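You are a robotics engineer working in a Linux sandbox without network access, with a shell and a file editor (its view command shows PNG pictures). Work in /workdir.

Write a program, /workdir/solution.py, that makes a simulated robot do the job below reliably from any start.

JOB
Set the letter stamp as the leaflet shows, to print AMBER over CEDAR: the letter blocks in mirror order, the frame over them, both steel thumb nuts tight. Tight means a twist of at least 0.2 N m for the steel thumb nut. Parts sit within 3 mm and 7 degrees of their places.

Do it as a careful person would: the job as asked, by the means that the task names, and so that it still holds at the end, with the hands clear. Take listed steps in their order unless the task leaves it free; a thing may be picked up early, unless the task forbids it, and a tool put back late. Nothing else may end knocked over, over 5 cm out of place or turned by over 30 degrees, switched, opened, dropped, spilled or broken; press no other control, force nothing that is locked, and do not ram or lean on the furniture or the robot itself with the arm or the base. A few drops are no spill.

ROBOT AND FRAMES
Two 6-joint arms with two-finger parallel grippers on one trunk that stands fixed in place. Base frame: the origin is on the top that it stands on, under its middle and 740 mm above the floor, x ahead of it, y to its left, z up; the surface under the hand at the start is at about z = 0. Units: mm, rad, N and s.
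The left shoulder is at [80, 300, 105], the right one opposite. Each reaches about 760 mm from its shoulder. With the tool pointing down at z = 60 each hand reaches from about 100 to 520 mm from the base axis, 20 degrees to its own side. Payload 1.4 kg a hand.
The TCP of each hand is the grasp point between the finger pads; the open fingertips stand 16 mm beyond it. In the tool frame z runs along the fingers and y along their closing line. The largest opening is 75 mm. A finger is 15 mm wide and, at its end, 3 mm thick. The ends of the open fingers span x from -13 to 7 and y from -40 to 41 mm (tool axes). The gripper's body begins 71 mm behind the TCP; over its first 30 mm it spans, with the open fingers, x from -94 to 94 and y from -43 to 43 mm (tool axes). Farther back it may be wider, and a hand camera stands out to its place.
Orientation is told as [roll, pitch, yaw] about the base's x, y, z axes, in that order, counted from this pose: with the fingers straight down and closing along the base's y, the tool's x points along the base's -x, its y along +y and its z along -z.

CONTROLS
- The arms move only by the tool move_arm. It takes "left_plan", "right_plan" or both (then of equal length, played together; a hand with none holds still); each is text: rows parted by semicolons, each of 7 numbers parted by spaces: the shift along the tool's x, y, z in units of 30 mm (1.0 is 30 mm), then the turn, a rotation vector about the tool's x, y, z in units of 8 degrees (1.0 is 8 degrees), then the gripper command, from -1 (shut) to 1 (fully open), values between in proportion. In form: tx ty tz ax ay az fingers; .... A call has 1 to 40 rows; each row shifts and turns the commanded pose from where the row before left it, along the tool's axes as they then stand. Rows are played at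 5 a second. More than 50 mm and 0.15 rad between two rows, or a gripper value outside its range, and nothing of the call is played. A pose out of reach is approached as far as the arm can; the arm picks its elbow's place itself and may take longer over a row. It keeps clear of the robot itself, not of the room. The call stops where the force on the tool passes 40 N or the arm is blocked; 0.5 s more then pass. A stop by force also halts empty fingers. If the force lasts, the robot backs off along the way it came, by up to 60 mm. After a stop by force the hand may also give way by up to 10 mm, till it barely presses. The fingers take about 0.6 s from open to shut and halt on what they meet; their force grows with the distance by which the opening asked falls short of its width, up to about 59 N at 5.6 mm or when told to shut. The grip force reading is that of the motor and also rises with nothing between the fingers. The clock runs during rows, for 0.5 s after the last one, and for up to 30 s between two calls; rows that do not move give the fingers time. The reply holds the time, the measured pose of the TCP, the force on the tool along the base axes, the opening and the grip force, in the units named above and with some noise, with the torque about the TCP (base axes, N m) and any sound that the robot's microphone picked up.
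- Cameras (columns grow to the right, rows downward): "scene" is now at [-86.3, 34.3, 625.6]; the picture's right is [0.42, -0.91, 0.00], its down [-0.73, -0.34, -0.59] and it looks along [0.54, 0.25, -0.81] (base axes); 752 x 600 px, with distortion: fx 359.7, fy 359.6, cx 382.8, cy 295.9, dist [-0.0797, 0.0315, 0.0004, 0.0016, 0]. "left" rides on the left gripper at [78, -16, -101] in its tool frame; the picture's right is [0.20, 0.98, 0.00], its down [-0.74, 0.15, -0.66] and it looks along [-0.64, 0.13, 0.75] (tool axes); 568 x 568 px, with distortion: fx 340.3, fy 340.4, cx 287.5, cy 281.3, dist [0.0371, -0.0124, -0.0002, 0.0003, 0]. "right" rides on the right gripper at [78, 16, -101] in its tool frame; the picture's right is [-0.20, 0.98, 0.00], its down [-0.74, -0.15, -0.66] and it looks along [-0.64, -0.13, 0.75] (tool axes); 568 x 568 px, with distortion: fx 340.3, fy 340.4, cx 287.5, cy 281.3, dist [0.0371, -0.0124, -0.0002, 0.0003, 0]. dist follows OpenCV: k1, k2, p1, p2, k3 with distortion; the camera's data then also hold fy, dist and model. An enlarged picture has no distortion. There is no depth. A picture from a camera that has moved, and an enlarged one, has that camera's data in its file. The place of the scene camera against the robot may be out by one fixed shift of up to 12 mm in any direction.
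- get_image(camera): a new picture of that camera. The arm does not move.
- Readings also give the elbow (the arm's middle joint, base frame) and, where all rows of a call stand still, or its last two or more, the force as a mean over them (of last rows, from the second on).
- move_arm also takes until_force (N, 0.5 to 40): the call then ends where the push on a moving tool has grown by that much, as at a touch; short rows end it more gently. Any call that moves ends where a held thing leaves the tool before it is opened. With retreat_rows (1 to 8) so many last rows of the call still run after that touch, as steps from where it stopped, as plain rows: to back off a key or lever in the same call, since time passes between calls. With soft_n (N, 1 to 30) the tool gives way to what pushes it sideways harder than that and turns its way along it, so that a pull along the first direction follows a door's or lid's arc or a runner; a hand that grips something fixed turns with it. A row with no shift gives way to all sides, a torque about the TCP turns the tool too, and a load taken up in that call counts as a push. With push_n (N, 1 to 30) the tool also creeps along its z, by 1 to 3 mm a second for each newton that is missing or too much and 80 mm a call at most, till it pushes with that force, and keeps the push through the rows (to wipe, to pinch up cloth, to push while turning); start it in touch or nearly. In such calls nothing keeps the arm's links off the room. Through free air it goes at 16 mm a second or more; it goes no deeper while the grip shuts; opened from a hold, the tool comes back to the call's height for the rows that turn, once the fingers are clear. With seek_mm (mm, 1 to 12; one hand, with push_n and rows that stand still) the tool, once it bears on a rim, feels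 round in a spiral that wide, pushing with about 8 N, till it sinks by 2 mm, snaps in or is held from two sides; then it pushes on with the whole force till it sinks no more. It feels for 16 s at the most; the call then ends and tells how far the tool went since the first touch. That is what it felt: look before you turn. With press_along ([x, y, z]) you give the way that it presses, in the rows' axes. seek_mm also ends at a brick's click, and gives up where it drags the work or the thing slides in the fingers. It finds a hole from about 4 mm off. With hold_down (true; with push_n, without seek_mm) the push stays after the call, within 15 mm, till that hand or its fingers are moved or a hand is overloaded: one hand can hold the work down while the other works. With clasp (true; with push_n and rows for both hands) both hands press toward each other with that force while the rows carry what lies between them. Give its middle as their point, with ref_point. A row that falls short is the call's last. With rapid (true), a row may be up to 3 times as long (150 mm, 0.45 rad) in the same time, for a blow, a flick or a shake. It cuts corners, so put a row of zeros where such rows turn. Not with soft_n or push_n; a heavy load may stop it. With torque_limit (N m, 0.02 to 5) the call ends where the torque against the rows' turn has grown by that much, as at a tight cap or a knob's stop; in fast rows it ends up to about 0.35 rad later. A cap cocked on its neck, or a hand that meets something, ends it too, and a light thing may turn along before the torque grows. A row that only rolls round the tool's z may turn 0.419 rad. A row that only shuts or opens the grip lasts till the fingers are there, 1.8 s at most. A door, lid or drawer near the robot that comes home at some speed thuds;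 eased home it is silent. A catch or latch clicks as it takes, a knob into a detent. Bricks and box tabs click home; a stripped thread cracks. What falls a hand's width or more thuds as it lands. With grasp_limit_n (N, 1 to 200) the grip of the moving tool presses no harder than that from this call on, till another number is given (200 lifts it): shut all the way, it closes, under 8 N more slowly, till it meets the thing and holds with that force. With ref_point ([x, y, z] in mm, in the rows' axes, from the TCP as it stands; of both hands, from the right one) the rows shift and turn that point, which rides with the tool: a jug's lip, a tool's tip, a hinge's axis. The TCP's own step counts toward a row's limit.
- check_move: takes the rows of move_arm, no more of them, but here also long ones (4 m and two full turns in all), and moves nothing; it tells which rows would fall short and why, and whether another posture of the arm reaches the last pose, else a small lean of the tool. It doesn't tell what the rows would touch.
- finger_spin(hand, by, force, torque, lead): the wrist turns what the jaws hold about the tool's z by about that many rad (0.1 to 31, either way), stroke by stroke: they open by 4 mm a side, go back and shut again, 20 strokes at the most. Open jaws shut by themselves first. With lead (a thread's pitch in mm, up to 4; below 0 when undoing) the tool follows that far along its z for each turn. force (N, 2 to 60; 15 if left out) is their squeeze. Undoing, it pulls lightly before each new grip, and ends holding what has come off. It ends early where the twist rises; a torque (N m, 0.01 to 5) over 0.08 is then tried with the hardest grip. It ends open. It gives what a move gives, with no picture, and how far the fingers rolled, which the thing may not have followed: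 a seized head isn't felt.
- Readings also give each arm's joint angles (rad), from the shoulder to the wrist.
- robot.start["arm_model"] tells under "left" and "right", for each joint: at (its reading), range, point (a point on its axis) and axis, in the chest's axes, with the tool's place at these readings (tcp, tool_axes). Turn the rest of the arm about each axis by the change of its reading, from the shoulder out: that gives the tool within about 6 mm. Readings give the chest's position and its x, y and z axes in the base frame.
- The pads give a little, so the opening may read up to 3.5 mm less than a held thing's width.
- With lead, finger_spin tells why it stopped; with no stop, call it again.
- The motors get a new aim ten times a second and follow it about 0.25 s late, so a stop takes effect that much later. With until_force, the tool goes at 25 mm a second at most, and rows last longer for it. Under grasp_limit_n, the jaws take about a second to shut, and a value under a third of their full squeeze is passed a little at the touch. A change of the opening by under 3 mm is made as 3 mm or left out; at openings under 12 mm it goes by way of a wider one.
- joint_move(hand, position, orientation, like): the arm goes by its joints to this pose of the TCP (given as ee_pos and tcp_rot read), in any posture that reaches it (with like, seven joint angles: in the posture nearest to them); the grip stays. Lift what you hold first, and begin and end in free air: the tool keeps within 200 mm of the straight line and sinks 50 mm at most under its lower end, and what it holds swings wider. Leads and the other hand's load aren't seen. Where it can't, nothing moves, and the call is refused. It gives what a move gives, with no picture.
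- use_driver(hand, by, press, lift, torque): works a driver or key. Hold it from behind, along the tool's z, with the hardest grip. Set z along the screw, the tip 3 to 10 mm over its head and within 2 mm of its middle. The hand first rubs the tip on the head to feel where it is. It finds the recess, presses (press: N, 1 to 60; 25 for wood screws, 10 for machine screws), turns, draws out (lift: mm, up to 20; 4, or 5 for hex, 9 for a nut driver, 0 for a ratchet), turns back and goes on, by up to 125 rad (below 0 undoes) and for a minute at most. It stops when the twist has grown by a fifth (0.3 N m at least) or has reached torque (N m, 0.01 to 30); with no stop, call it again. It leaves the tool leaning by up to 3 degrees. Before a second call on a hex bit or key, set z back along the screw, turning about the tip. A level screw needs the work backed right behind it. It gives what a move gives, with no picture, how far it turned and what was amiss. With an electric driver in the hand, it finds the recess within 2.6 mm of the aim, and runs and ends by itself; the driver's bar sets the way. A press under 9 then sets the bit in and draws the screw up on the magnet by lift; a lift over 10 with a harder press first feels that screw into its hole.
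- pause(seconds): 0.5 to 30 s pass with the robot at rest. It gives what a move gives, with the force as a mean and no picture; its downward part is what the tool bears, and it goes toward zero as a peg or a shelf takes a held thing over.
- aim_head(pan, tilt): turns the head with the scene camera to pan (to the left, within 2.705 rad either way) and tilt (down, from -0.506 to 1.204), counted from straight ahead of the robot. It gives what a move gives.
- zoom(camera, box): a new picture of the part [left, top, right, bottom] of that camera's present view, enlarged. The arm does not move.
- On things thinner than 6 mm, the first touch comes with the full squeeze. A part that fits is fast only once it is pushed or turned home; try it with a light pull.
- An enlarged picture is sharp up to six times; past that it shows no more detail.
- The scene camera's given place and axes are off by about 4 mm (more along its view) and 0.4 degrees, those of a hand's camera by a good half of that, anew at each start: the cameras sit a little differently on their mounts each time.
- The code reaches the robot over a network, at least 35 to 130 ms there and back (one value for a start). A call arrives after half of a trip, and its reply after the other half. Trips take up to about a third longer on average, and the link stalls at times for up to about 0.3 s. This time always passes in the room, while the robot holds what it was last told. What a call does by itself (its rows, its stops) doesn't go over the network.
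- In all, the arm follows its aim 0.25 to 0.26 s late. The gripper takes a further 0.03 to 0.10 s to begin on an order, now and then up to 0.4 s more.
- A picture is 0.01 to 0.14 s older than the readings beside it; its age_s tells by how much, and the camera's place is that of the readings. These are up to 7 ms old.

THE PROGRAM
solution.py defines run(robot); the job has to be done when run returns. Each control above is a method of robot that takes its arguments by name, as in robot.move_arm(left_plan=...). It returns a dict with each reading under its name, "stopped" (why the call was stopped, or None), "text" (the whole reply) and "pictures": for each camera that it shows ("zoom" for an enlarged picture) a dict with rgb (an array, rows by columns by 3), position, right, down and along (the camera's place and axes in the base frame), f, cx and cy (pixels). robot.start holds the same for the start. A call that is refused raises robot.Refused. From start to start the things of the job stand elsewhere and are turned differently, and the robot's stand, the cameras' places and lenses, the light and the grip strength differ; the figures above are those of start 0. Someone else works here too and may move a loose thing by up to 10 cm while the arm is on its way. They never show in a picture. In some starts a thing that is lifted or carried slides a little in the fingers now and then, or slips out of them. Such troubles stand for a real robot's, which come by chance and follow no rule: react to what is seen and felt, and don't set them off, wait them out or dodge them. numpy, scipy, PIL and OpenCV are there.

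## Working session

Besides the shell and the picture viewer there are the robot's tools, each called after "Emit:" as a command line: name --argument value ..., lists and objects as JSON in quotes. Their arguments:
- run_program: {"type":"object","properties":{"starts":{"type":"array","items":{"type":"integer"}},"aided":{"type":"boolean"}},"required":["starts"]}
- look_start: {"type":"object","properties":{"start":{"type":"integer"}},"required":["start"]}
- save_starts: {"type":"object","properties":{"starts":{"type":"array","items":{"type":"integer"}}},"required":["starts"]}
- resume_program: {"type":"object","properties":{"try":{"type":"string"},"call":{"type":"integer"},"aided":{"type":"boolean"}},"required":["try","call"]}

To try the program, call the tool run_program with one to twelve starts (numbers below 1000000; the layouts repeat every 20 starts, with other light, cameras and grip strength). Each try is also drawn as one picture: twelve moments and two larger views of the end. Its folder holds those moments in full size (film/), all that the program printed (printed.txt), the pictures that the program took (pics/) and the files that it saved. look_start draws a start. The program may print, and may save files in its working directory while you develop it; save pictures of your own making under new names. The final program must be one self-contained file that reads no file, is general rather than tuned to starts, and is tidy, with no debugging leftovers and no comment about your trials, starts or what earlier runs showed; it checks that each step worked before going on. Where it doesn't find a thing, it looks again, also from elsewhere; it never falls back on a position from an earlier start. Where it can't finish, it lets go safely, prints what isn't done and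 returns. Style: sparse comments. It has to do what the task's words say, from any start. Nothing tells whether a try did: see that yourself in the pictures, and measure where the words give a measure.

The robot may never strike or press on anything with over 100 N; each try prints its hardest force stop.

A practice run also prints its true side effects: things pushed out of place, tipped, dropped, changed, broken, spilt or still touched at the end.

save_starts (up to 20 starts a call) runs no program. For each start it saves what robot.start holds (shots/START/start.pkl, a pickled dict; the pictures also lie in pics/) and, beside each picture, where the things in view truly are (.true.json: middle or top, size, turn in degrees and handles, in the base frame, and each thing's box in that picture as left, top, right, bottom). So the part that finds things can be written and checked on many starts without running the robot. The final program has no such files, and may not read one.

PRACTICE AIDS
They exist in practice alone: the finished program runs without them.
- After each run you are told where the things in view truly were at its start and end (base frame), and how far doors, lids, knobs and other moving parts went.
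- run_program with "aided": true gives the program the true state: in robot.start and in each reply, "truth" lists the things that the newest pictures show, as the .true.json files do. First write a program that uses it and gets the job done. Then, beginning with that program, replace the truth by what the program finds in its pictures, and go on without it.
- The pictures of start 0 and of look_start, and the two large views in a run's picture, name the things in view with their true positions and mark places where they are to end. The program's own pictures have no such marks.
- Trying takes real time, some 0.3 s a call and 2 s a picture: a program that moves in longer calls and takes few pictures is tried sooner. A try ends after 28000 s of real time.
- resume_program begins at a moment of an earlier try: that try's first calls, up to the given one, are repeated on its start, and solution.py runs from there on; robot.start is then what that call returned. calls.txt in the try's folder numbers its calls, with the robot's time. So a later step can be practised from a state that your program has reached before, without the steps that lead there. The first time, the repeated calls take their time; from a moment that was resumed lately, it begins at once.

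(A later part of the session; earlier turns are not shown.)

```bash
cd /workdir && cat src/e_world.py
```

```text
# ---------------------------------------------------------------- the things on the table

class Landmark:
    """The tray or the holder: it lies flat, and the parts on it tell the cameras where they are."""

    def __init__(self, belief, name, shape, half, colour, pitch):
        self.belief, self.name, self.shape, self.half = belief, name, shape, half
        self.colour, self.pitch = colour, pitch
        self.block, self.known = belief.add([0, 0, 0]), False

    @property
    def T(self):
        x, y, yaw = self.belief.x[self.block]
        return flat(x, y, 0, yaw)

    def put(self, T, spread=10.):
        self.belief.loosen(self.block, [spread, spread, rad(.3 * spread)], 0.)
        self.belief.x[self.block] = T[0, 3], T[1, 3], yaw_of(T)

    def corners(self, height, margin=0.):
        x, y = np.add(self.half, margin)
        return apply(self.T, box_corners((-x, -y, 0), (x, y, height)))

    def outside(self, point):
        """How far a point lies beyond its outline."""
        return max(abs(apply(inv(self.T), point)[:2]) - self.half)


def label(name):
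    return 'letter ' + name if name in LETTERS else name


def kind(name):
    return 'letter' if name in LETTERS else name.split()[-1]


class Part:
    """A letter block, the frame or a nut. It goes with its base: a landmark or a hand."""

    def __init__(self, name, T, base, seat=None, eye=None):
        self.name, self.shape, self.seat = name, SHAPES[name], seat
        self.label = label(name)
        self.base, self.local = base, inv(base.T) @ T
        self.home, self.gripped, self.eye = None, None, eye

    @property
    def T(self):
        return self.base.T @ self.local

    def put(self, T, base=None):
        self.base = base or self.base
        self.local = inv(self.base.T) @ T

    def square(self):
        """The pads have centred the part between them and turned it to their faces."""
        R = self.local[:3, :3]
        if kind(self.name) == 'nut':
            face = np.cross(R[:, 2], np.cross((0, 1, 0), R[:, 2]))
        else:
            face = R[:, np.argmax(abs(R[1]))]
        self.local = pose(self.local[:3, 3] * (1, 0, 1), turn(np.cross(face, (0, np.sign(face[1]), 0))) @ R)

    def slid(self):
        d = gap(self.local, self.gripped)
        return norm(d[:3]) + 10 * norm(d[3:])


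def best_fit(name, view, starts, covariance, others, prior=None):
    """The best fit of one part by itself, from some poses."""
    scale = view.f[0] / view.local(starts[0][:3, 3])[2]
    reach, spacing = (1.3, 1.6) if name in LETTERS else (3., 2.5)
    return max((fit_edges(SHAPES[name], T, [view], covariance, reach, others, prior, max(5., spacing * scale))
                for T in starts), key=lambda fit: fit.support * min(1., fit.count / 15))


def frame_aslant(view, guess, level, others):
    """The best fit of a frame that leans on something: from a guess, or from a level pose with one end raised."""
    starts = [level @ pose((x, 0, 0), turn((0, math.copysign(slope, x), 0))) @ pose((-x, 0, 0))
              for x in (-FRAME_HALF[0], FRAME_HALF[0]) for slope in (.1, .2)]
    starts += [level, guess] + search_edges(FRAME, [guess], view, 12, others, keep=1)
    for _ in range(4):
        fit = best_fit('frame', view, starts, doubt((3, 3, 4, .08, .05, .04), guess), others)
        starts = [fit.T]
    return fit


def distinct(found):
    """Of some scores and poses, the best at each place, best first."""
    best = []
    for score, T in sorted(found, key=lambda one: -one[0]):
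        if all(norm(T[:3, 3] - U[:3, 3]) > 10 for _, U in best):
            best.append((score, T))
    return best


class World:
    def __init__(self, robot):
        self.robot, self.belief = robot, Belief()
        self.head = Head(robot, self.belief)
        self.hands = [Hand(robot, self.belief, side) for side in ('left', 'right')]
        self.tray = Landmark(self.belief, 'tray', TRAY, TRAY_HALF, 'wood', TRAY_PITCH)
        self.holder = Landmark(self.belief, 'holder', HOLDER, HOLDER_HALF, 'brass', PITCH)
        self.parts, self.oriented, self.lettered = [], False, False
        self.clutter, self.leaflet = {}, None
        self.spares, self.upset, self.awkward = {}, False, []

    def loose(self, name):
        return [p for p in self.parts if p.name == name and p.seat is None]

    def seated(self, seat):
        return next((p for p in self.parts if p.seat == seat), None)

    def held(self):
        return next((p for p in self.parts if p.base in self.hands), None)

    def fallen(self):
        return [p for p in self.parts if p.name in FALLEN]

    def wanted(self):
        """The names of the parts to keep track of: the spare letters too, once something has fallen."""
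        return [name for name, _ in SEATS] + list(self.spares) * self.upset

    def missing(self):
        names = collections.Counter(self.wanted()) - collections.Counter(p.name for p in self.parts)
        fallen = collections.Counter(kind(p.name) for p in self.fallen())
        return collections.Counter(map(kind, names.elements())) - fallen

    def strays(self):
        """The spare letters that a fall has put out of their places."""
        gaps = {p.name: gap(p.T, self.tray.T @ self.spares[p.name]) for p in self.parts if p.name in self.spares}
        return [name for name in self.spares if self.upset
                and (name not in gaps or norm(gaps[name][:2]) > 30 or abs(gaps[name][5]) > .4)]

    def nearest(self, point):
        return min((self.tray, self.holder), key=lambda mark: mark.outside(point))

    def ground(self, point):
        return RIM if self.holder.outside(point) < 0 else TRAY_FLOOR if self.tray.outside(point) < 0 else 0.

    def around(self, *things):
        """All that may hide some things."""
        return Shape.joined([(t.shape, t.T) for t in self.parts + [self.holder] if t not in things])

    def obstacles(self, but):
        fixed = [(RAIL_BARS, self.tray.T @ pose((*RAILS_AT, 0))), (STUDS, self.holder.T), (TABLE, np.eye(4))]
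        return Shape.joined(fixed + [(t.shape, t.T) for t in self.parts + [self.holder, self.tray] if t is not but])

    # following what is known

    def sight(self, eye, view, mark, without=None):
        """Lays a landmark and its parts on a picture, and learns from that where the camera and the landmark are."""
        members = [p for p in self.parts if p.base is mark and p is not without and p.name not in FALLEN]
        shape = Shape.joined([(mark.shape, np.eye(4))] + [(p.shape, p.local) for p in members])
        L, others = mark.T, self.around(mark, *members)
        carry = np.eye(6)
        carry[:3, 3:] = np.cross(np.eye(3), L[:3, 3] - eye.T[:3, 3]).T
        C = np.zeros((6, len(self.belief.x)))
        C[:, eye.block] = -carry @ eye.basis()
        C[[0, 1, 5], mark.block] = np.eye(3)

        def covariance():
            return C @ self.belief.P @ C.T + doubt([.1] * 3 + [rad(.05)] * 3)

        def search():
            lean = 1.5 * max(spread[3:5])
            for tilt in ((0, 0), (lean, 0), (-lean, 0), (0, lean), (0, -lean))[:5 if lean > rad(1.5) else 1]:
                poses = variants(nudged(L, np.r_[0, 0, 0, tilt, 0]), steps(2 * spread[5], rad(3)),
                                 steps(1.5 * spread[2], norm(view.local(L[:3, 3])) / 25))
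                yield from search_edges(shape, poses, view, 12 + 3 * max(spread[:2]), others, mark.colour)

        def fitted(U, slack):
            S = covariance() + doubt(slack)
            fit = fit_edges(shape, U, [view], S, 4.5, others, L)
            for _ in range(4 if fit.support < .9 else 0):
                again = fit_edges(shape, fit.T, [view], S, 6, others, L)
                if again.support < fit.support + .01:
                    break
                fit = again
            fit.pull = (fit.information + np.linalg.inv(S)) @ gap(fit.T, L)
            return fit

        def merit(fit):
            if mark is self.holder:
                return fit.support
            read = [p.shape.likeness(view, fit.T @ p.local) for p in members if p.name in LETTERS]
            colours = shape.match(view, fit.T, mark.colour, others)
            return fit.support + colours + sum(read) / max(8, np.count_nonzero(read))

        def moved():
            return np.linalg.solve(fit.information + np.linalg.inv(covariance()), fit.pull)

        spread, fit = np.sqrt(np.diag(covariance())), None
        veiled = any(p.base is eye for p in self.loose('frame'))
        eye.place(view)
        if max(spread[:3]) < 2.5:
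            fit, free = fitted(L, [0] * 6), fitted(L, [3] * 3 + [.012] * 3)
            fit = free if free.support > fit.support + .015 else fit
        if not fit or fit.support < (.66 if veiled else .76) or fit.count < 25:
            bar = max(.7, fit.support + .08) if fit else .7
            for U in search():
                other = fitted(U, (3, 3, 2, .005, .005, .02))
                if other.count > 25 and other.support > bar and shape.match(view, other.T, mark.colour, others) > .62:
                    fit, bar = other, other.support
                if bar > .85:
                    break
        if not fit or fit.count < (12 if fit.support > .9 else 25):
            return None
        if fit.support < .9 and not veiled and (mark is self.holder or max(spread[:2]) > 8):
            # A row of pockets or letters also fits fairly well one place off.
            other = max((fitted(fit.T @ pose((side * mark.pitch, 0, 0)), (15, 15, 8, .015, .015, .02))
                         for side in (-1, 1)), key=merit)
            fit = other if merit(other) > merit(fit) + .05 and other.count > .7 * fit.count else fit
        if fit.support < (.55 if shape.match(view, fit.T, mark.colour, others) > .9 else .66):
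            return None
        surprise = gap(fit.T, L)
        if surprise @ np.linalg.solve(covariance(), moved()) > 25:
            self.belief.loosen(mark.block, abs(surprise[[0, 1, 5]]) * (norm(surprise[:2]) > 4) + (.3, .3, .002))
            if eye in self.hands:
                self.belief.loosen(eye.play, np.minimum(abs(surprise), [3] * 3 + [.015] * 3))
        self.belief.learn(C, covariance(), moved(), fit.information)
        eye.place(view)
        if fit.support < .85:
            self.adjust(members, view)
        return fit

    def adjust(self, parts, view):
        """Parts have some play where they stand: lays each on the picture by itself."""
        for part in parts:
            covariance = doubt((.6, .6, .02, 1e-4, 1e-4, 1e-4 if part.name == 'nut' else .01))
            fit = best_fit(part.name, view, [part.T], covariance, self.around(part))
            if fit.count > 25 and fit.support > .85:
                part.put(fit.T)

    def in_hand(self, part, view, standing=False):
        """Measures how a held part sits between the fingers. It may have slid along the pads, or been pushed
        aside by them where it still stands."""
        name, tool, others = part.name, part.base.T, self.around(part)
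        step = 1.5 if name in LETTERS else 3.
        if name in FALLEN:
            starts = [shifted(part.T, x * tool[:3, 0]) for x in steps(3, step)]
            fit = best_fit(name, view, starts, doubt((1.5, .2, 1, .004, .1, .004), tool), others)
        elif standing:
            covariance = doubt((1, 1, .15, .003, .003, 1e-4 if name == 'nut' else .01), part.T)
            fit = best_fit(name, view, [shifted(part.T, x * tool[:3, 0]) for x in steps(3, step)], covariance, others)
        else:
            fit = best_fit(name, view, [part.T], doubt((.4, .15, .4, .004, .012, .004), tool), others)
        if fit.support < .82 and not standing:
            pads = pose((0, 0, TIP - 5))
            starts = [tool @ pads @ pose((x, 0, z), turn((0, angle, 0))) @ inv(pads) @ part.local for x, z, angle in
                      itertools.product(steps(7, step), (0,) if name in LETTERS else steps(4, 4), steps(.2, .1))]
            other = best_fit(name, view, starts, doubt((1.5, .2, 1.5, .004, .04, .004), tool), others)
            for _ in range(3):
                other = best_fit(name, view, [other.T], doubt((3, .2, 3, .004, .1, .004), tool), others, part.T)
            if other.support > fit.support + .1:
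                fit = other
        if fit.support > .55:
            part.put(fit.T)
        elif name not in FALLEN:
            raise Trouble('the %s is not seen in the hand' % part.label)
        return fit

    def check_seat(self, seat, view):
        """Looks whether its part sits in a seat of the holder, and notes what it finds.
        The frame and the nuts may still be some way up their studs."""
        name, T = SEATS[seat][0], self.holder.T @ SEATS[seat][1]
        self.parts = [p for p in self.parts if p.seat != seat]
        rises, spread, bar, slack = {'nut': ((0, 2.5, 5, 7.5), (.2, .2, 2, .01, .01, 1e-4), .6, 3),
                                     'frame': ((0, 3, 6), (.5, .5, 1.5, .01, .01, .005), .7, 4)
                                     }.get(name, ((0,), (.4, .4, 1, .01, .01, .02), .85, 3))
        shape = SHAPES[name]
        fit = best_fit(name, view, [shifted(T, z * UP) for z in rises], doubt(spread, T), self.around())
        rise = np.clip(gap(fit.T, T)[2], 0, rises[-1])
        astray = abs(apply(fit.T, shape.edges) - apply(T, shape.edges) - rise * UP).max()
        if name in LETTERS and shape.likeness(view, fit.T) > .5:
            bar = .7
        if fit.support > bar and fit.count > 12 and astray < slack:
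            self.parts.append(Part(name, shifted(T, rise * UP * (rise > 2.5 or name == 'nut')), self.holder, seat))
        return fit

    # finding things

    def rests(self, name, T, eye):
        """The poses in which a part looks as at T and has something under it."""
        ray = eye - apply(T, (0, 0, SHAPES[name].top))
        on_holder = (RIM, *{'frame': (STUD_TOP,), 'nut': (NUT_SEAT,)}.get(name, (NUT_SEAT, RIM - POCKET_DEPTH)))
        for z in (0., TRAY_FLOOR, RAILS, *on_holder):
            U = shifted(T, ray * (z - T[2, 3]) / ray[2])
            if self.holder.outside(U[:3, 3]) < 0:
                levels = on_holder
            elif name == 'frame' and max(abs(apply(inv(self.tray.T), U[:3, 3])[:2] - RAILS_AT) - (45, 35)) < 0:
                levels = (RAILS,)
            else:
                levels = (TRAY_FLOOR,) if self.tray.outside(U[:3, 3]) < 0 else (0.,)
            if z in levels:
                yield U

    def identify(self, guesses, view, part=None):
        """The name and pose that fit best among some guesses for one part, if any fits well."""
        best, others = (0., None), self.around(part)
        for rank, (name, T) in enumerate(guesses):
            covariance = doubt((2, 2, .05, 1e-4, 1e-4, 1e-4 if name == 'nut' else .1))
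            level = flat(*T[:3, 3], yaw_of(T))
            fit = best_fit(name, view, list(self.rests(name, level, view.T[:3, 3])) or [level], covariance, others)
            fit = best_fit(name, view, [fit.T], covariance, others)
            if name == 'frame' and fit.support < .85:
< truncated lines 308-352 >
...nut on a stud is not loose."""
        if kind(name) == 'nut' and STUDS.distance(apply(inv(self.holder.T), T[None, :3, 3]) * (1, 1, 0)) < 6:
            return True
        for part in self.parts:
            d, near = apply(inv(part.T), T[:3, 3]), within + 7 * ('nut' in (name, part.name))
            if part.name == 'frame' != name:
                if name not in LETTERS and d[2] < 0 and max(abs(d[:2]) - FRAME_HALF) < 0:
                    return True
            elif norm(gap(part.T, T)[:2]) < near and (name != 'frame' or part.name == name):
                return True
        return False

    def tumbled(self, name, view, middle, half, part=None):
        """Scores and poses of fallen parts, any way up, within half mm of a point. They lie on the ground,
        or else on the line of sight along which the part given was seen before."""
        shape, eye, others, props = FALLEN[name], view.T[:3, 3], self.around(part), self.obstacles(part)
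        colour = 'cream' if kind(name) == 'letter' else 'steel'
        near, beside = (view.centred(middle, half + 20, 1.5) for _ in range(2))
        for other in self.parts:
            if other is not part and other.name != 'frame':
                near.cover(apply(other.T, other.shape.edges.reshape(-1, 3) * .8 + (0, 0, 2)), 0)
        beside.free &= near.free
        beside.cover(self.holder.corners(RIM), 0)
        leaning, level = doubt((2, 2, .5, .2, .2, .2)), doubt((2, 2, 1, .01, .01, .2))
        if part:
            sight = (middle - part.eye) / norm(middle - part.eye)
            leaning[:3, :3] = 1.2 ** 2 * np.eye(3) + 15 ** 2 * np.outer(sight, sight)

        def placed(T, grounded):
            ray = (T[:3, 3] - eye) / norm(T[:3, 3] - eye)
            if grounded:
                return shifted(T, ray * (self.ground(T[:3, 3]) - apply(T, shape.edges)[..., 2].min()) / ray[2])
            weight = np.linalg.solve(leaning[:3, :3], ray)
            return shifted(T, ray * (weight @ (middle - T[:3, 3])) / (weight @ ray))

        def propped(T):
            P = apply(T, np.r_[shape.spots[:, :3], shape.edges[:, 0]])
            return self.holder.outside(T[:3, 3]) < 0 or props.distance(P[P[:, 2] > self.ground(T[:3, 3]) + 4.5]) < 4

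        def fitted(T, covariance):
            anchor = middle if part and covariance is leaning else T[:3, 3]
            fit = best_fit(name, view, [T], covariance, others, pose(anchor, T[:3, :3]))
            if fit.support > .55:
                fit = best_fit(name, view, [fit.T], covariance, others, pose(anchor, fit.T[:3, :3]))
            match = shape.match(view, fit.T, colour, others)
            free = near.shows(near.project(apply(fit.T, shape.spots[:, :3]))).mean()
            contrast = max(shape.stands_out(near, fit.T), shape.stands_out(beside, fit.T))
            score = (fit.support + .5 * contrast + .25 * (match + dark_end(name, view, fit.T)) + .2 * free
                     + .002 * min(fit.count, 70) + (.1 if covariance is level else 0 if propped(fit.T) else -.3) - .75)
            return score * (fit.count > (22 if part else 35) and match > .45), fit.T

        found, tried, poses = [], [], [pose(middle, R) for R in ATTITUDES[name]]
        for picture in (near, beside)[:2 if beside.free.mean() < near.free.mean() - .03 else 1]:
            for T in search_edges(shape, poses, picture, half, None, colour, 2, 250, 1 if part else 4):
                T = placed(T, not part)
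                if (sum(norm(T[:3, 3] - p) < 8 for p in tried) < (25 if part else 7) and self.in_the_open(T[:3, 3])
                        and (part or not self.taken(name, T, 9))):
                    tried.append(T[:3, 3])
                    found.append(fitted(T, leaning))
        for score, T in distinct(found)[:3]:
            if score > .5:
                found += [fitted(placed(pose(T[:3, 3], R), True), level) for R in RESTING[name]]
            if score > .5 and kind(name) == 'nut':
                found += [fitted(placed(pose(T[:3, 3], R), not part), leaning) for R in ATTITUDES[name]]
        return [(score, T) for score, T in distinct(found) if score > (.92 if part else 1.)]

    def gather_fallen(self, views):
        """Looks for what is still missing in any pose, in some pictures of places."""
        for name in (name for name in FALLEN if kind(name) in self.missing()):
            found = [(score - .05 * self.failures(T) - max(0., self.nearest(T[:3, 3]).outside(T[:3, 3]) - 80) / 800,
                      T, view.T[:3, 3])
                     for view, middle in views for score, T in self.tumbled(name, view, middle, 95)]
            for score, T, eye in sorted(found, key=lambda one: -one[0]):
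                if score > .95 and kind(name) in self.missing() and not self.taken(name, T, 12):
                    self.parts.append(Part(name, T, self.nearest(T[:3, 3]), eye=eye))
                    self.upset = True

    def failures(self, T):
        """How often a hand came for a part at T in vain."""
        return sum(norm((p - T[:3, 3])[:2]) < 15 for p in self.awkward)

    def find(self, part, view):
        """Measures a loose part anew from close by, and reads it again if it is a letter."""
        name, top = part.name, apply(part.T, (0, 0, part.shape.top))
        guesses = [(name, part.T)]
        if name in FALLEN:
            starts = search_edges(part.shape, [part.T], view, 8, self.around(part), keep=2) + [part.T]
            starts = [pose(T[:3, 3], part.T[:3, :3]) for T in starts]
            fit = best_fit(name, view, starts, doubt((2, 2, .5, .005, .005, .03)), self.around(part), part.T)
            found = (name, fit.T if fit.support > .6 else part.T) if fit.support > .4 else None
        else:
            for place in letter_guesses(view, top, 6, 2.)[:1] if name in LETTERS else ():
                guesses = place + guesses + [(name, pose(place[0][1][:3, 3], part.T[:3, :3]))]
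            if name == 'nut':
                guesses += [(name, T) for T in outline_guesses(NUT, view, top, 8, (0,), 1)]
            found = self.identify(guesses, view, part) or self.identify([(name, part.T)], view, part)
        if not found or found[0] != name:
            raise Trouble('the %s is not where it was' % part.label)
        part.put(found[1])

    def patch(self, view, mark):
        """The likeliest pose of a landmark, by its colour alone."""
        cell, half, level = 4., mark.half, mark.shape.top / 2
        X, Y = np.meshgrid(np.arange(-40, 680, cell), np.arange(-520, 520, cell))
        uv = view.project(np.stack([X, Y, X * 0 + level], -1))
        seen = np.where(view.shows(uv), view.sample(view.colour(mark.colour), uv), -1).astype(np.float32)
        reach = np.arange(-(half[0] + 50) // cell, (half[0] + 50) // cell + 1) * cell
        A, B = np.meshgrid(reach, reach)
        best, anchor = (-1., None), (int(np.argmin(abs(reach))),) * 2
        for yaw in np.radians(np.arange(-180, 0, 3)):
            out = np.maximum(abs(A * math.cos(yaw) + B * math.sin(yaw)) - half[0],
                             abs(B * math.cos(yaw) - A * math.sin(yaw)) - half[1])
            inside, edge, outside = out < 0, (out < 0) & (out > -14), (out > 4) & (out < 18)
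            kernel = inside / inside.sum() + edge / edge.sum() - outside / outside.sum()
            score = cv2.filter2D(seen, -1, kernel, anchor=anchor, borderType=cv2.BORDER_REPLICATE)
            i = np.unravel_index(score.argmax(), score.shape)
            best = max(best, (score[i], flat(X[i], Y[i], 0, yaw)), key=lambda b: b[0])
        return best[1]

    def locate(self, mark, wide):
        """Finds a landmark with the scene camera, near where it was or else anywhere; gives an enlarged picture."""
        before, anywhere = mark.T, self.patch(wide, mark)
        if mark.known and abs(gap(anywhere, before)[5]) > math.pi / 2:
            anywhere = anywhere @ flat(0, 0, 0, math.pi)
        guesses = ((before, 5), (anywhere, 10), (before, 35)) if mark.known else ((anywhere, 10), (anywhere, 30))
        for T, spread in guesses:
            mark.put(T, spread)
            view = self.head.zoom(mark.corners(30), 2.5 * spread)
            if self.sight(self.head, view, mark):
                self.oriented &= mark is self.tray or norm(gap(mark.T, before)[:2]) < 5
                mark.known = True
                return view
        mark.put(before)
        raise Trouble('the %s is not in sight' % mark.name)

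    def orient(self, view):
        """Turns the holder's axes so that its red strip is in front, if the picture shows a long side well."""
        T = self.holder.T
        eye = apply(inv(T), view.T[:3, 3])
        side = math.copysign(1, eye[1])
        P = np.array([(x, side * 36.1, z) for x in np.linspace(-25, 25, 11) for z in (11.5, 13, 14.5)])
        P = P[HOLDER.visible(P, view, T, Shape.joined([(p.shape, p.T) for p in self.parts + [self.tray]]))]
        facing = (abs(eye[1]) - 36) / norm(eye)
        if len(P) > 12 and facing > .1:
            uv = view.project(apply(T, P))
            red, brass = ((view.sample(view.colour(name), uv) > 0).mean() for name in ('red', 'brass'))
            self.oriented = red > .5 or (brass > .8 and facing > .25)
            if self.oriented and (side > 0) == (red > .5):
                self.belief.x[self.holder.block.start + 2] += math.pi

    def check_seats(self, view):
        """Once all the letters have been seen in their pockets, the frame may hide them."""
        for seat in range(10 * self.lettered, len(SEATS)):
            self.check_seat(seat, view)
        self.lettered = all(map(self.seated, range(10)))

    def tiles(self):
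        """Places to look at: the tray and the holder first, then the table round them."""
        first = list(apply(self.tray.T, [(-80, 0, 20), (80, 0, 20)])) + [apply(self.holder.T, (0, 0, 20))]
        rest = [np.array([x, y, 20.]) for x in range(130, 600, 150) for y in range(-375, 400, 150)]
        return first + sorted(rest, key=lambda p: min(self.tray.outside(p), self.holder.outside(p)))

    def survey(self, pan, tilt):
        """Finds everything anew with the scene camera."""
        wide = self.head.aim(pan, tilt)
        self.parts = [p for p in self.parts if p.seat is not None or p is self.held()]
        self.locate(self.tray, wide)
        if self.leaflet is None:
            self.leaflet = self.tray.T @ pose((0, 100, 0))
        view = self.locate(self.holder, wide)
        if not self.oriented:
            self.orient(view)
        self.check_seats(view)
        views = []
        for i, middle in enumerate(self.tiles()):
            if (i < 2 or self.missing() and (i < 3 or not self.fallen())) and wide.shows(wide.project(middle), 30):
                views.append((self.head.zoom(middle[None], 120), middle))
                self.gather(*views[-1], 95)
            if i > 1 and views:
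                self.gather_fallen(views)
                views = []
        if not self.spares:
            self.spares = {p.name: p.local for p in self.parts
                           if p.base is self.tray and p.name in LETTERS and p.name not in self.wanted()}
        self.map_clutter(self.head.place(wide))

    def map_clutter(self, view):
        """Takes every outline outside the job's things for the top of something low, and of something tall.
        For each height it maps how far a place is from these things."""
        for mark in (self.tray, self.holder):
            view.cover(mark.corners(45, 4), 3)
        for part in self.parts:
            view.cover(apply(part.T, part.shape.edges.reshape(-1, 3)), 6)
        tone = cv2.GaussianBlur(view.tone, (0, 0), .8)
        slopes = [cv2.Sobel(tone, cv2.CV_32F, *o, scale=1 / 8) for o in ((1, 0), (0, 1))]
        steep = np.linalg.norm(np.concatenate(slopes, 2), axis=2)
        v, u = np.nonzero((steep > .06) & (view.free > 0))
        for z in (LOW, TALL):
            P = view.on_level(np.c_[u, v], z)
            local, filled = apply(inv(self.tray.T), P), np.zeros((MAP_SIZE, MAP_SIZE), np.uint8)
            filled[map_cells(P[(local[:, 1] < 0) | (abs(local[:, 0]) > 165)])] = 1
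            filled = cv2.morphologyEx(filled, cv2.MORPH_CLOSE, cv2.getStructuringElement(cv2.MORPH_ELLIPSE, (5, 5)))
            _, labels, stats, _ = cv2.connectedComponentsWithStats(filled)
            filled &= stats[labels, cv2.CC_STAT_AREA] > 5
            outside, inside = (cv2.distanceTransform(a, cv2.DIST_L2, 5) for a in (1 - filled, filled))
            self.clutter[z] = (outside - inside) * MAP_CELL

    def off_clutter(self, P):
        """How far the points P stay from the clutter, beside or above it; below 0 they are in it."""
        return min(np.maximum(beside[map_cells(P)], P[:, 2] - z + 8).min() for z, beside in self.clutter.items())

    def before_leaflet(self, P):
        """How far points lie in front of the leaflet, which leans back behind the tray."""
        P = apply(inv(self.leaflet), P)
        return .2 * P[..., 2] - P[..., 1]

    def before_robot(self, P):
        """How far points lie from the robot's trunk and the feet of its arms."""
        posts = ((-15, 0, 40), *((*hand.chain.point[0, :2], 60) for hand in self.hands))
        return np.min([np.hypot(P[..., 0] - x, P[..., 1] - y) - r for x, y, r in posts], 0)

    def in_the_open(self, point):
        return self.before_leaflet(point) > 12 and self.before_robot(point) > 45

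    def clearance(self, T, obstacles=None):
        """Roughly how far the gripper's bulk stays from the table's things, the leaflet and the robot.
        It has to stay above the things of the job, unless these are given as obstacles."""
        P = apply(T, GRIPPER if obstacles is None else UNDERSIDE)
        room = min(P[:, 2].min() - 48 if obstacles is None else 4 * obstacles.distance(P) - 32,
                   self.before_leaflet(P).min(), self.before_robot(P).min())
        if room < -15:
            return -math.inf
        apart = self.off_clutter(P)
        return min(room, apart, 2.5 * apart - 7.5 if obstacles is None else 4 * apart - 40)


def map_cells(P):
    return tuple(np.clip(np.rint(P[:, :2] / MAP_CELL) + MAP_SIZE // 2, 0, MAP_SIZE - 1).astype(int).T)


LOW, TALL, MAP_CELL, MAP_SIZE = 32., 104., 4., 400
FINGER = np.concatenate([np.linspace((x0, y0, TIP), (x1, y1, -14), 8)
                         for x0, x1 in ((-5.7, -26.5), (.8, -9), (7.3, 7.9)) for y0, y1 in ((0, 0), (2.5, 6.8))])
GRIPPER = np.array([(x, s * y, z) for s in (-1, 1) for x, y, z in
                    ((-100, 0, -52), (-100, 48, -58), (-45, 48, -58), (12, 48, -58), (-60, 25, -45), (55, 30, -85),
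                     (96, 38, -80), (96, 0, -80), (100, 38, -125), (-90, 45, -160), (5, 45, -160))], float)
UNDERSIDE = np.concatenate([GRIPPER] + [np.linspace(a, b, 6) * (1, s, 1) for s in (-1, 1) for a, b in (
    ((-100, 0, -52), (-100, 48, -58)), ((96, 0, -80), (96, 38, -80)), ((-100, 48, -58), (12, 48, -58)),
    ((-70, 0, -56), (-70, 48, -56)), ((70, 0, -85), (70, 35, -85)), ((-27, 16, -14), (-60, 25, -45)))])
```

```bash
cd /workdir && cat src/d_hand.py; cat /tmp/fr.py; cat /tmp/fr1.py; cat devlog.py; cat sm.sh ex.sh rc.sh
```

```text
# ---------------------------------------------------------------- what is believed, the cameras and the hands

class Trouble(Exception):
    """A step didn't work."""


class Belief:
    """One Kalman filter over the errors of arms and cameras and the places of tray and holder."""

    def __init__(self):
        self.x, self.P = np.zeros(0), np.zeros((0, 0))

    def add(self, spread):
        block = slice(len(self.x), len(self.x) + len(spread))
        self.x = np.r_[self.x, np.zeros(len(spread))]
        self.P = np.pad(self.P, (0, len(spread)))
        self.loosen(block, spread)
        return block

    def loosen(self, block, spread, keep=1.):
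        self.x[block] *= keep
        self.P[block] *= keep
        self.P[:, block] *= keep
        self.P[block, block] += np.diag(np.square(spread))

    def learn(self, C, S, moved, information):
        """Takes in a fit that moved a pose whose error is C x, with the covariance S before the fit."""
        gain = self.P @ C.T @ np.linalg.inv(S)
        self.x += gain @ moved
        self.P -= gain @ (S - np.linalg.inv(np.linalg.inv(S) + information)) @ gain.T


class Head:
    """The scene camera."""

    def __init__(self, robot, belief):
        self.robot, self.belief = robot, belief
        self.block = belief.add([8, 8, 8] + [rad(.5)] * 3)
        self.wide = None

    @property
    def T(self):
        return nudged(self.wide.given, self.belief.x[self.block])

    def basis(self):
        return np.eye(6)

    def place(self, view):
        view.T = nudged(view.given, self.belief.x[self.block])
        return view

    def aim(self, pan, tilt):
        self.robot.aim_head(pan=pan, tilt=tilt)
        self.robot.pause(seconds=.5)
        self.belief.loosen(self.block, [1, 1, 1] + [rad(.1)] * 3)
        return self.picture()

    def picture(self):
        self.wide = View(self.robot.get_image(camera='scene')['pictures']['scene'])
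        self.wide.balance()
        return self.place(self.wide)

    def zoom(self, points, margin):
        """An enlarged picture of some points and margin mm around them."""
        wide = self.place(self.wide)
        uv = wide.project(points)
        middle = (uv.min(0) + uv.max(0)) / 2
        half = np.ptp(uv, axis=0) / 2 + margin * wide.f / wide.local(points)[:, 2].mean()
        half = np.array([1.25, 1.]) * min(280., max(half[0] / 1.25, half[1], 40.))
        middle = np.clip(middle, half, (wide.w, wide.h) - half)
        box = [int(v) for v in (*(middle - half), *(middle + half))]
        return self.place(View(self.robot.zoom(camera='scene', box=box)['pictures']['zoom'], wide.cast))


class Hand:
    """One arm with its gripper and camera. Poses called M are as the arm reads them, those called T are true."""

    PLAY = np.array([1., 1., .8, rad(.3), rad(.3), rad(.3)])
    ERRORS = np.r_[[rad(2.2)] * 6, [rad(.7)] * 4, [1.] * 3, PLAY]

    def __init__(self, robot, belief, side):
        start = robot.start
        self.robot, self.belief, self.side = robot, belief, side
        self.chain = Chain(start['arm_model'][side], pose(start['chest position'], np.array(start['chest axes']).T))
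        self.block = belief.add(self.ERRORS)
        self.play = slice(self.block.stop - 6, self.block.stop)
        self.note(start)
        self.aim, self.opening = self.M, 75.
        self.lenses, self.mount, self.cast, self.visited = {}, np.eye(4), (0, 0), []

    def note(self, reply):
        self.reply = reply
        turned = Rotation.from_euler('xyz', reply[self.side + '_tcp_rot']).as_matrix()
        self.M = pose(reply[self.side + '_ee_pos'], turned @ TOOL_DOWN)
        self.width = reply[self.side + '_width']

    def basis(self, M=None):
        """How the true pose depends on joint offsets, sag under the hand's weight, the arm's foot and play."""
        M = self.M if M is None else M
        J = self.chain.forward(self.chain.solve(M)[0])[1]
        lever = J[2] + np.cross(J[3:].T, M[:3, :3] @ (-25, 0, -120))[:, 2]
        return np.c_[J, J[:, 1:5] * lever[1:5] / (300, 300, 100, 100), np.eye(6)[:, :3], np.eye(6)]

    def true(self, M):
        return nudged(M, self.basis(M) @ self.belief.x[self.block])

    @property
    def T(self):
        return self.true(self.M)

    def command(self, T):
        """The pose to ask for so that the hand truly gets to T."""
        M = T
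        for _ in range(2):
            M = nudged(M, gap(T, self.true(M)))
        return M

    def knows(self, T):
        """Whether it has looked from about that pose before, so that its errors there are known."""
        return any(norm(gap(U, T) / (150, 150, 999, 1.1, 1.1, 1.1)) < 1 for U in self.visited)

    def forget(self):
        self.belief.loosen(self.block, self.ERRORS, 0.)
        self.visited = []

    # pictures

    def place(self, view):
        view.T = self.T @ self.mount @ self.lenses[view.lens]
        return view

    def picture(self, lens='wide'):
        if lens == 'wide':
            view = View(self.robot.get_image(camera=self.side)['pictures'][self.side])
            self.cast = view.balance(GRIPPER_IN_VIEW)
        else:
            view = View(self.robot.zoom(camera=self.side, box=CLOSE_UP)['pictures']['zoom'], self.cast)
        view.lens = lens
        self.M = view.given @ inv(self.lenses.setdefault(lens, inv(self.M) @ view.given))
        view.T = self.mount @ self.lenses[lens]
        for hull in finger_hulls(self.width):
            view.cover(hull, .55 * view.f[0] / 140)
        self.visited.append(self.T)
        return self.place(view)

    def find_fingers(self):
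        """Sets the camera's place on the gripper by where it sees the open fingers."""
        view = View(self.robot.get_image(camera=self.side)['pictures'][self.side])
        view.T = self.lenses.setdefault('wide', inv(self.M) @ view.given)
        shape, covariance = finger_shape(self.width), doubt([2.5] * 3 + [rad(.2)] * 3)
        guesses = [pose(U[:3, 3]) for U in search_edges(shape, [np.eye(4)], view, 9, keep=2)] + [np.eye(4)]
        fit = max((fit_edges(shape, U, [view], covariance, 5, prior=np.eye(4), spacing=7) for U in guesses),
                  key=lambda f: f.support)
        if fit.support > .75:
            self.mount = inv(fit.T)
        return fit.support > .75

    # moves

    def run(self, poses, openings=None, rest=0, **options):
        """Plays one row for each pose. Returns why it stopped early, if it did."""
        poses = list(poses) or [self.aim]
        openings = [self.opening] * len(poses) if openings is None else list(openings)
        poses = [self.chain.nearest(M) for M in poses]
        steps = [(M, opening) for start, end, opening in zip([self.aim] + poses, poses, openings)
                 for M in self.line(end, 45, start)] + [(poses[-1], openings[-1])] * rest
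        before, stopped = self.M, None
        for first in range(0, len(steps), 40):
            rows = []
            for M, self.opening in steps[first:first + 40]:
                step, self.aim = inv(self.aim) @ M, M
                rows.append((*step[:3, 3] / 30, *turn_vector(step) / rad(8), self.opening / 37.5 - 1))
            plan = ';'.join(' '.join('%.5f' % v for v in row) for row in rows)
            self.note(self.robot.move_arm(**{self.side + '_plan': plan}, **options))
            stopped, short = self.reply['stopped'], 'out of reach' in self.reply['text']
            if short and norm(gap(self.M, self.aim) * (1, 1, 1, 100, 100, 100)) > 20:
                stopped = stopped or 'out of reach'
            if stopped or short:
                self.aim = self.M
            if stopped:
                break
        self.moved(before)
        return stopped

    def moved(self, before):
        d = gap(self.M, before)
        keep = math.exp(-(norm(d[:3]) + 100 * norm(d[3:]) + 8) / 150)
        self.belief.loosen(self.play, self.PLAY * math.sqrt(1 - keep ** 2), keep)

    def line(self, M, step=12., start=None, least=1):
        """Poses along the straight way to M."""
        start = self.aim if start is None else start
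        d = gap(M, start)
        n = max(least, math.ceil(max(norm(d[:3]) / step, norm(d[3:]) / min(.145, step / 100))))
        return [nudged(start, d * (i + 1) / n) for i in range(n)]

    def reachable(self, M):
        """M, leant outward as far as the arm needs."""
        axis = np.cross(np.r_[M[:2, 3] - self.chain.point[0, :2], 0], UP)
        for lean in np.radians(np.arange(0, 62, 2.)):
            leant = nudged(M, np.r_[0, 0, 0, axis / norm(axis) * lean])
            if self.chain.solve(leant)[1] > .04:
                return leant
        return M

    def polar(self, M):
        """A pose as bearing, distance and height from the arm's foot, then lean and roll from that bearing."""
        d = M[:2, 3] - self.chain.point[0, :2]
        bearing = math.atan2(d[1], d[0])
        R = turn(-bearing * UP) @ M[:3, :3]
        lean = np.cross(-UP, R[:, 2])
        lean *= math.atan2(norm(lean), -R[2, 2]) / max(norm(lean), 1e-9)
        return np.array([bearing, norm(d), M[2, 3], lean[0], lean[1], hand_yaw(turn(-lean) @ R)])

    def unpolar(self, bearing, distance, z, lean_x, lean_y, roll):
        local = pose((distance, 0, z), turn((lean_x, lean_y, 0)) @ turn(roll * UP) @ TOOL_DOWN)
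        return flat(*self.chain.point[0, :2], 0, bearing) @ local

    def way(self, M, height):
        """Poses up to a height, round the arm's foot and down to M."""
        a, b = self.polar(self.aim), self.polar(M)
        top = (0, 0, 1, 0, 0, 0)
        corners = [a, a + np.multiply(top, max(0, height - a[2])), b + np.multiply(top, max(0, height - b[2])), b]
        poses = [self.aim]
        for (p, q), step in zip(zip(corners, corners[1:]), (14, 28, 18)):
            n = math.ceil(norm((q - p) * (p[1], 1, 1, 250, 250, 220)) / step * 1.3)
            for t in np.arange(1, n + 1) / max(n, 1):
                eased = t - .3 * math.sin(2 * math.pi * t) / (2 * math.pi)
                poses += self.line(self.reachable(self.unpolar(*(p + (q - p) * eased))), 40, poses[-1])
        return poses[1:]

    def wind_up(self, M, start, rise):
        """Poses that come down on M with the slack of the gears always taken up the same way."""
        above = shifted(M, rise * UP)
        q = self.chain.solve(above)[0]
        wound = nudged(above, self.chain.forward(q)[1] @ np.radians(WIND_UP))
        return (self.line(wound, 10, start, 2) + [wound] + self.line(above, 10, wound, 3) + [above]
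                + self.line(M, 6, above))

    def come_to(self, M, rise, height=None):
        """Comes down on M from rise mm above it; with a height, from afar and at that height."""
        if height is None:
            poses = self.line(shifted(self.aim, rise * UP), 10)
        else:
            poses = self.way(shifted(M, rise * UP), height)
        self.check(self.run(poses + self.wind_up(M, (poses or [self.aim])[-1], rise), rest=2))

    def slide(self, d, step=6., rest=0):
        self.check(self.run(self.line(shifted(self.aim, d), step), rest=rest))

    def check(self, stopped):
        if stopped:
            raise Trouble('the %s hand stopped: %s' % (self.side, stopped))

    def set_opening(self, opening, step=75.):
        start = self.width if self.opening < self.width else self.opening
        n = max(1, math.ceil(abs(opening - start) / step))
        openings = np.linspace(start, opening, n + 1)[1:]
        self.run([self.aim] * n, openings, rest=1)

    def grip(self, width):
        """Shuts the fingers gently on something of about that width; tells whether they hold it."""
        openings = list(np.arange(self.opening - 3.1, width - 7, -3.1)) + [0.]
        self.run([self.aim] * len(openings), openings, rest=1)
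        return self.holds(width)

    def holds(self, width):
        return width - 4.2 < self.width < width + 1.2


CLOSE_UP, GRIPPER_IN_VIEW = [137, 80, 437, 380], np.s_[440:540, 150:400]
WIND_UP = (1., 0, 0, 0, 2.1, 2.5)
exec(open('/workdir/show.py').read().split("if __name__")[0])
import re,glob,os,copy
np.set_printoptions(precision=1,suppress=True,linewidth=190)
U6=np.array([1,1,1,57.3,57.3,57.3])
def looks(run):
    txt=open(run+'/dev.txt').read()
    return [(int(m[1]),m[2]) for m in re.finditer(r'\[(\d+)\] sight (left|right) holder .*\n  \[\1\] in_hand frame',txt)]
def setup(run,i,grow=None,letters=True):
    v,parts,T=getview(run,i); v.cast=v.balance(GRIPPER_IN_VIEW)
    d=dict(parts); L=d['holder']; F=d['frame']
    mem=[(n,inv(L)@U) for n,U in parts if n in LETTERS and max(abs(apply(inv(L),U[:3,3])[:2])-HOLDER_HALF)<0]
    shape=Shape.joined([(HOLDER,np.eye(4))]+[(SHAPES[n],U) for n,U in mem])
    if not letters: shape.edges=HOLDER.edges
    if grow is not None:
        for lo,hi in FRAME.boxes: v.cover(apply(F,box_corners(lo,hi)),grow)
    return v,shape,Shape.joined([(FRAME,F)]),L,F,T
exec(open('/tmp/fr.py').read())
rng=np.random.default_rng(0)
for run in sys.argv[1:]:
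    run='runs/'+run
    for i,side in looks(run)[:7]:
        row=[]
        for grow,letters in ((None,True),(2,True),(2,False)):
            v,shape,others,L,F,T=setup(run,i,grow,letters); R=[]; S=[]
            for k in range(8):
                U=nudged(L,rng.normal(size=6)*(1.5,1.5,1.5,.005,.005,.005))
                f=fit_edges(shape,U,[v],doubt((1.5,1.5,1.5,.005,.005,.005)),4.5,others,U)
                R.append(gap(inv(L)@f.T,np.eye(4))*U6); S.append((f.support,f.count))
            R=np.array(R); row.append('%s sd%s %.2f %d'%(R.mean(0)[:3],R.std(0)[:3],*np.mean(S,0)))
        print(run[-2:],i,(inv(L)@F)[:3,3],' | '.join(row).replace('  ',' '))


import pickle, time as _time
np.set_printoptions(precision=2,suppress=True,linewidth=200)
_LOG=open('dev.txt','w')
def D(*a): _p(*a,file=_LOG,flush=True)
_p=print
def print(*a,**k):
    _p(*[str(x)[:110] for x in a],**k); D('PRINT',_n(),*a)
U6=np.array([1,1,1,57.3,57.3,57.3])
ARM_MODEL={'left': {'at': [0.00419, 0.43459, 0.0, 1.26693, 1.43484, 1.56573, 0.00855], 'range': [[-2.58309, 3.01942], [-1.53589, 2.05949], [0.0, 0.0], [0.03491, 3.05433], [-1.53589, 1.53589], [0.03491, 3.10669], [-2.05949, 2.05949]], 'point': [[60.0, 300.0, -40.9], [80.0, 299.9, 0.0], [80.0, 299.9, 0.0], [191.2, 299.4, 239.5], [441.9, 298.4, 267.0], [481.8, 298.2, 193.2], [442.5, 298.2, 157.7]], 'axis': [[0.0, 0.0, -1.0], [0.0042, 1.0, 0.0], [0.0, 0.0, 0.0], [0.0042, 1.0, 0.0], [0.0042, 1.0, 0.0], [1.0, -0.0042, 0.0052], [-0.0051, 0.005, 1.0]], 'slides': [False, False, False, False, False, False, False], 'tcp': [399.1, 297.4, 26.5], 'tool_axes': [[-1.0, -0.0045, -0.0051], [-0.0044, 1.0, -0.0051], [0.0051, -0.005, -1.0]]}, 'right': {'at': [0.00384, 0.43406, 0.0, 1.27077, 1.43292, 1.56661, 0.00803], 'range': [[-2.58309, 3.01942], [-1.53589, 2.05949],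 [0.0, 0.0], [0.03491, 3.05433], [-1.53589, 1.53589], [0.03491, 3.10669], [-2.05949, 2.05949]], 'point': [[60.0, -300.0, -40.9], [80.0, -299.9, 0.0], [80.0, -299.9, 0.0], [191.0, -299.5, 239.6], [441.8, -298.5, 266.3], [481.6, -298.3, 192.4], [442.3, -298.4, 157.0]], 'axis': [[0.0, 0.0, 1.0], [-0.0039, 1.0, 0.0], [0.0, 0.0, 0.0], [-0.0039, 1.0, 0.0], [-0.0039, 1.0, 0.0], [-1.0, -0.0039, -0.0038], [0.0037, 0.0042, -1.0]], 'slides': [False, False, False, False, False, False, False], 'tcp': [398.7, -297.6, 25.8], 'tool_axes': [[-1.0, 0.0042, -0.0037], [0.0042, 1.0, 0.0043], [0.0037, 0.0042, -1.0]]}}
class Logged:
    def __init__(s,robot):
        s._r=robot; s.start=dict({'arm_model':ARM_MODEL},**robot.start); s.Refused=robot.Refused; s.log=[('start',{},s.strip(robot.start))]; s.pics=0
    def strip(s,r):
        r=dict(r); r['pictures']={c:{k:v for k,v in p.items() if k!='rgb'} for c,p in r.get('pictures',{}).items()}
        return r
    def __getattr__(s,n):
        def f(**k):
            try: r=getattr(s._r,n)(**k)
            except s._r.Refused as e:
                s.log.append((n,k,{'refused':str(e)})); D('REFUSED',n,e); raise
            s.log.append((n,k,s.strip(r)))
            if r.get('pictures'): s.pics+=1
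            if r.get('stopped') or 'out of reach' in r['text']: D('  STOP',len(s.log)-1,r.get('stopped'),r['text'][:150].replace('\n',' | '))
            for line in r['text'].split('\n'):
                if 'sound' in line.lower() or 'heard' in line.lower(): D('  HEARD',len(s.log)-1,line)
            return r
        return f
_R=[None]; _FITS=[]
def _n(): return len(_R[0].log)-1
def _wrap(cls,name,after):
    old=getattr(cls,name,None)
    if old is None: return
    def new(self,*a,**k):
        r=old(self,*a,**k); after(self,r,*a,**k); return r
    setattr(cls,name,new)
_sight=World.sight
def sight(self,eye,view,mark,without=None):
    L=mark.T; V=eye.place(view).T; t=_time.process_time(); r=_sight(self,eye,view,mark,without)
    D('  [%d] sight'%_n(),getattr(eye,'side','head'),mark.name,None if r is None else (gap(r.T,L)*U6,round(r.support,2),r.count),round(_time.process_time()-t,1))
    _FITS.append((_n(),view.T,view.lens,getattr(eye,'width',None),[(p.name,p.T) for p in self.parts+[self.holder,self.tray]],eye.T))
    return r
World.sight=sight
def _note(self,view,hand,extra=()):
    if _FITS and _FITS[-1][0]==_n(): _FITS.pop()
    _FITS.append((_n(),view.T,view.lens,getattr(hand,'width',None),[(p.name,p.T) for p in self.parts+[self.holder,self.tray]],getattr(hand,'T',None)))
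def _inh(self,r,part,view,standing=False):
    D('  [%d] in_hand'%_n(),part.name,'standing' if standing else '',gap(part.local,part.gripped)*U6,round(r.support,2),r.count); _note(self,view,part.base)
_wrap(World,'in_hand',_inh)
def _seat(self,r,seat,view):
    ok=self.seated(seat) is not None
    if ok or r.support>.55 or view.lens=='close': D('  [%d] seat'%_n(),seat,SEATS[seat][0],ok,gap(r.T,self.holder.T@SEATS[seat][1])*U6,round(r.support,2),r.count,round(SHAPES[SEATS[seat][0]].likeness(view,r.T),2) if seat<10 else '')
_wrap(World,'check_seat',_seat)
_find=World.find
def find(self,part,view):
    T=part.T; t=_time.process_time(); _find(self,part,view); D('  [%d] find'%_n(),part.name,gap(part.T,T)*U6,round(_time.process_time()-t,1))
World.find=find
def _gather(self,r,view,*a):
    D('  [%d] gather'%_n(),''.join(p.name if len(p.name)==1 else '?' if p.name in FALLEN else p.name[0] for p in self.parts),dict(self.missing())); _note(self,view,None)
_wrap(World,'gather',_gather)
def _survey(self,r,*a):
    D('  survey',' '.join('%s(%.1f,%.1f,%.1f,%.0f)'%(p.name,*p.T[:3,3],deg(yaw_of(p.T))) for p in self.parts+[self.holder,self.tray]))
_wrap(World,'survey',_survey)
def tilt_of(T): return math.acos(min(1., max(-1., T[2, 2])))
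_IN=[None]
def _ran(s,r,poses,openings=None,rest=0,**o):
    f=s.reply[s.side+'_wrist_force']; t=s.reply[s.side+'_torque'][2]
    if 'torque_limit' in o: D('  [%d] stroke'%_n(),str(r)[:30],f,t,s.width)
    elif _IN[0]=='tighten' and rest==2 and len(poses)==1: D('  [%d] twist'%_n(),t)
    elif _IN[0]=='lay_down' and rest==2: D('  [%d] touch'%_n(),f[2])
_wrap(Hand,'run',_ran)
def _slid(s,r,d,step=6.,rest=0):
    if _IN[0]=='insert' and step==1.5 and np.ndim(d) and not isinstance(d,np.ndarray): D('   try',_n(),s.reply[s.side+'_wrist_force'])
_wrap(Hand,'slide',_slid)
def _inside(name):
    old=getattr(Job,name)
    def new(self,*a,**k):
        _IN[0]=name
        try: return old(self,*a,**k)
        finally: _IN[0]=None
    setattr(Job,name,new)
for _k in ('insert','tighten','lay_down'): _inside(_k)
_route=Planner.route
_take=Job.take
def take(self,hand,part,grip):
    D('TAKE',_n(),part.name,hand.side,'lean %.0f'%deg(math.acos(-grip.T[2,2]))); _take(self,hand,part,grip)
Job.take=take
_sd=Job.set_down
def set_down(self,part,*a):
    D('DOWN',_n(),part.name,'slid %.1f'%part.slid()); _sd(self,part,*a)
Job.set_down=set_down
def _tum(s,r,name,view,middle,half,part=None):
    r=r[0] if r else (0,None)
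    if r[0] or part: D('  [%d] tumbled'%_n(),name,round(r[0],2),None if r[1] is None else (r[1][:3,3],round(deg(tilt_of(r[1])))))
    if part and r[1] is not None: _FITS.append((_n(),view.T,view.lens,_FITS[-1][3],[(p.name,r[1] if p is part else p.T) for p in s.parts+[s.holder,s.tray]],_FITS[-1][5]))
_wrap(World,'tumbled',_tum)
_wrap(Planner,'righting',lambda s,r,part,b:D('RIGHT',_n(),part.name,*([] if not r.hand else [r.hand.side,'cost %.1f'%r.cost,'w',r.grip.width,'phi',r.grip.lean,'pick',(part.T@r.grip.T)[2,:3],'put',(r.goal@r.grip.T)[2,:3],'at',r.goal[:3,3],'tilt %.0f'%deg(tilt_of(r.goal))])))
_wrap(Job,'leave',lambda s,r,part,*a:D('SET',_n(),part.name))
_wrap(Job,'tighten',lambda s,r,*a:D('TIGHT',_n()))
_wrap(World,'orient',lambda s,r,v:D('  [%d] orient'%_n(),s.oriented,deg(yaw_of(s.holder.T))))
_wrap(Job,'settle',lambda s,r,*a,**k:D('  [%d] settled'%_n(),r*U6))
_wrap(Hand,'find_fingers',lambda s,r:D('fingers',s.side,r,gap(s.mount,np.eye(4))*U6))
_wrap(Hand,'grip',lambda s,r,*a,**k:D('  [%d] grip'%_n(),s.width,r))
_run=run
def run(robot):
    r=_R[0]=Logged(robot)
    try: _run(r)
    finally:
        pickle.dump(r.log,open('log.pkl','wb')); pickle.dump(_FITS,open('fits.pkl','wb'))
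        _p('calls',len(r.log),'pics',r.pics)
#!/bin/sh
for r in "$@"; do echo; printf "== $r "; awk '/^   try/{n++} /^TAKE/{printf "%s",substr($4,1,1)} /^DOWN/{printf "{down %s %s %s}",$2,$3,$5; n=0} /^SET/{printf "%s%s ",$3,(n>1?"(" n ")":""); n=0} /\] stroke/{printf "."} /^TIGHT/{printf "T "} /^RIGHT/{printf "<up %s %s>",$2,$4} /^PRINT|STOP|HEARD|REFUSED/{print "\n   " substr($0,1,110)}' runs/$r/dev.txt; done; echo
#!/bin/sh
# ex.sh run from to : log lines of these calls
awk -v a=$2 -v b=$3 '{ if (match($0,/\[[0-9]+\]/) && RSTART<4) n=substr($0,RSTART+1,RLENGTH-2)+0; else if ($1 ~ /^(RIGHT|TAKE|SET|PRINT|DOWN|TIGHT|STOP)$/) n=$2+0; if (n>=a && n<=b) print }' runs/$1/dev.txt | grep -v "\] seat [0-9] " | sed 's/array//g; s/np.float64//g; s/  */ /g; s/(the readings.*//; s/([(]*\[/[/g; s/\[ /[/g' | cut -c1-${4:-130}
#!/bin/sh
# rc.sh run from to : recovery lines
awk -v a=$2 -v b=$3 '{ if (match($0,/\[[0-9]+\]/) && RSTART<4) n=substr($0,RSTART+1,RLENGTH-2)+0; else if ($1 ~ /^(RIGHT|TAKE|SET|PRINT|DOWN|TIGHT|STOP|DROP|TRUTH)$/) n=$2+0; if (n>=a && n<=b) print }' runs/$1/dev.txt | grep "tumbled\|RIGHT\|touch\|PRINT\|TAKE.*fallen\|STOP\|DROP\|TRUTH\|^SET${4:+\\|$4}" | sed 's/array//g; s/  */ /g; s/fallen letter/FL/; s/Looking again: //; s/\([0-9]\)\.[0-9]*\([],]\| *\]\)/\1\2/g; s/(the readings.*//' | cut -c1-125
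```

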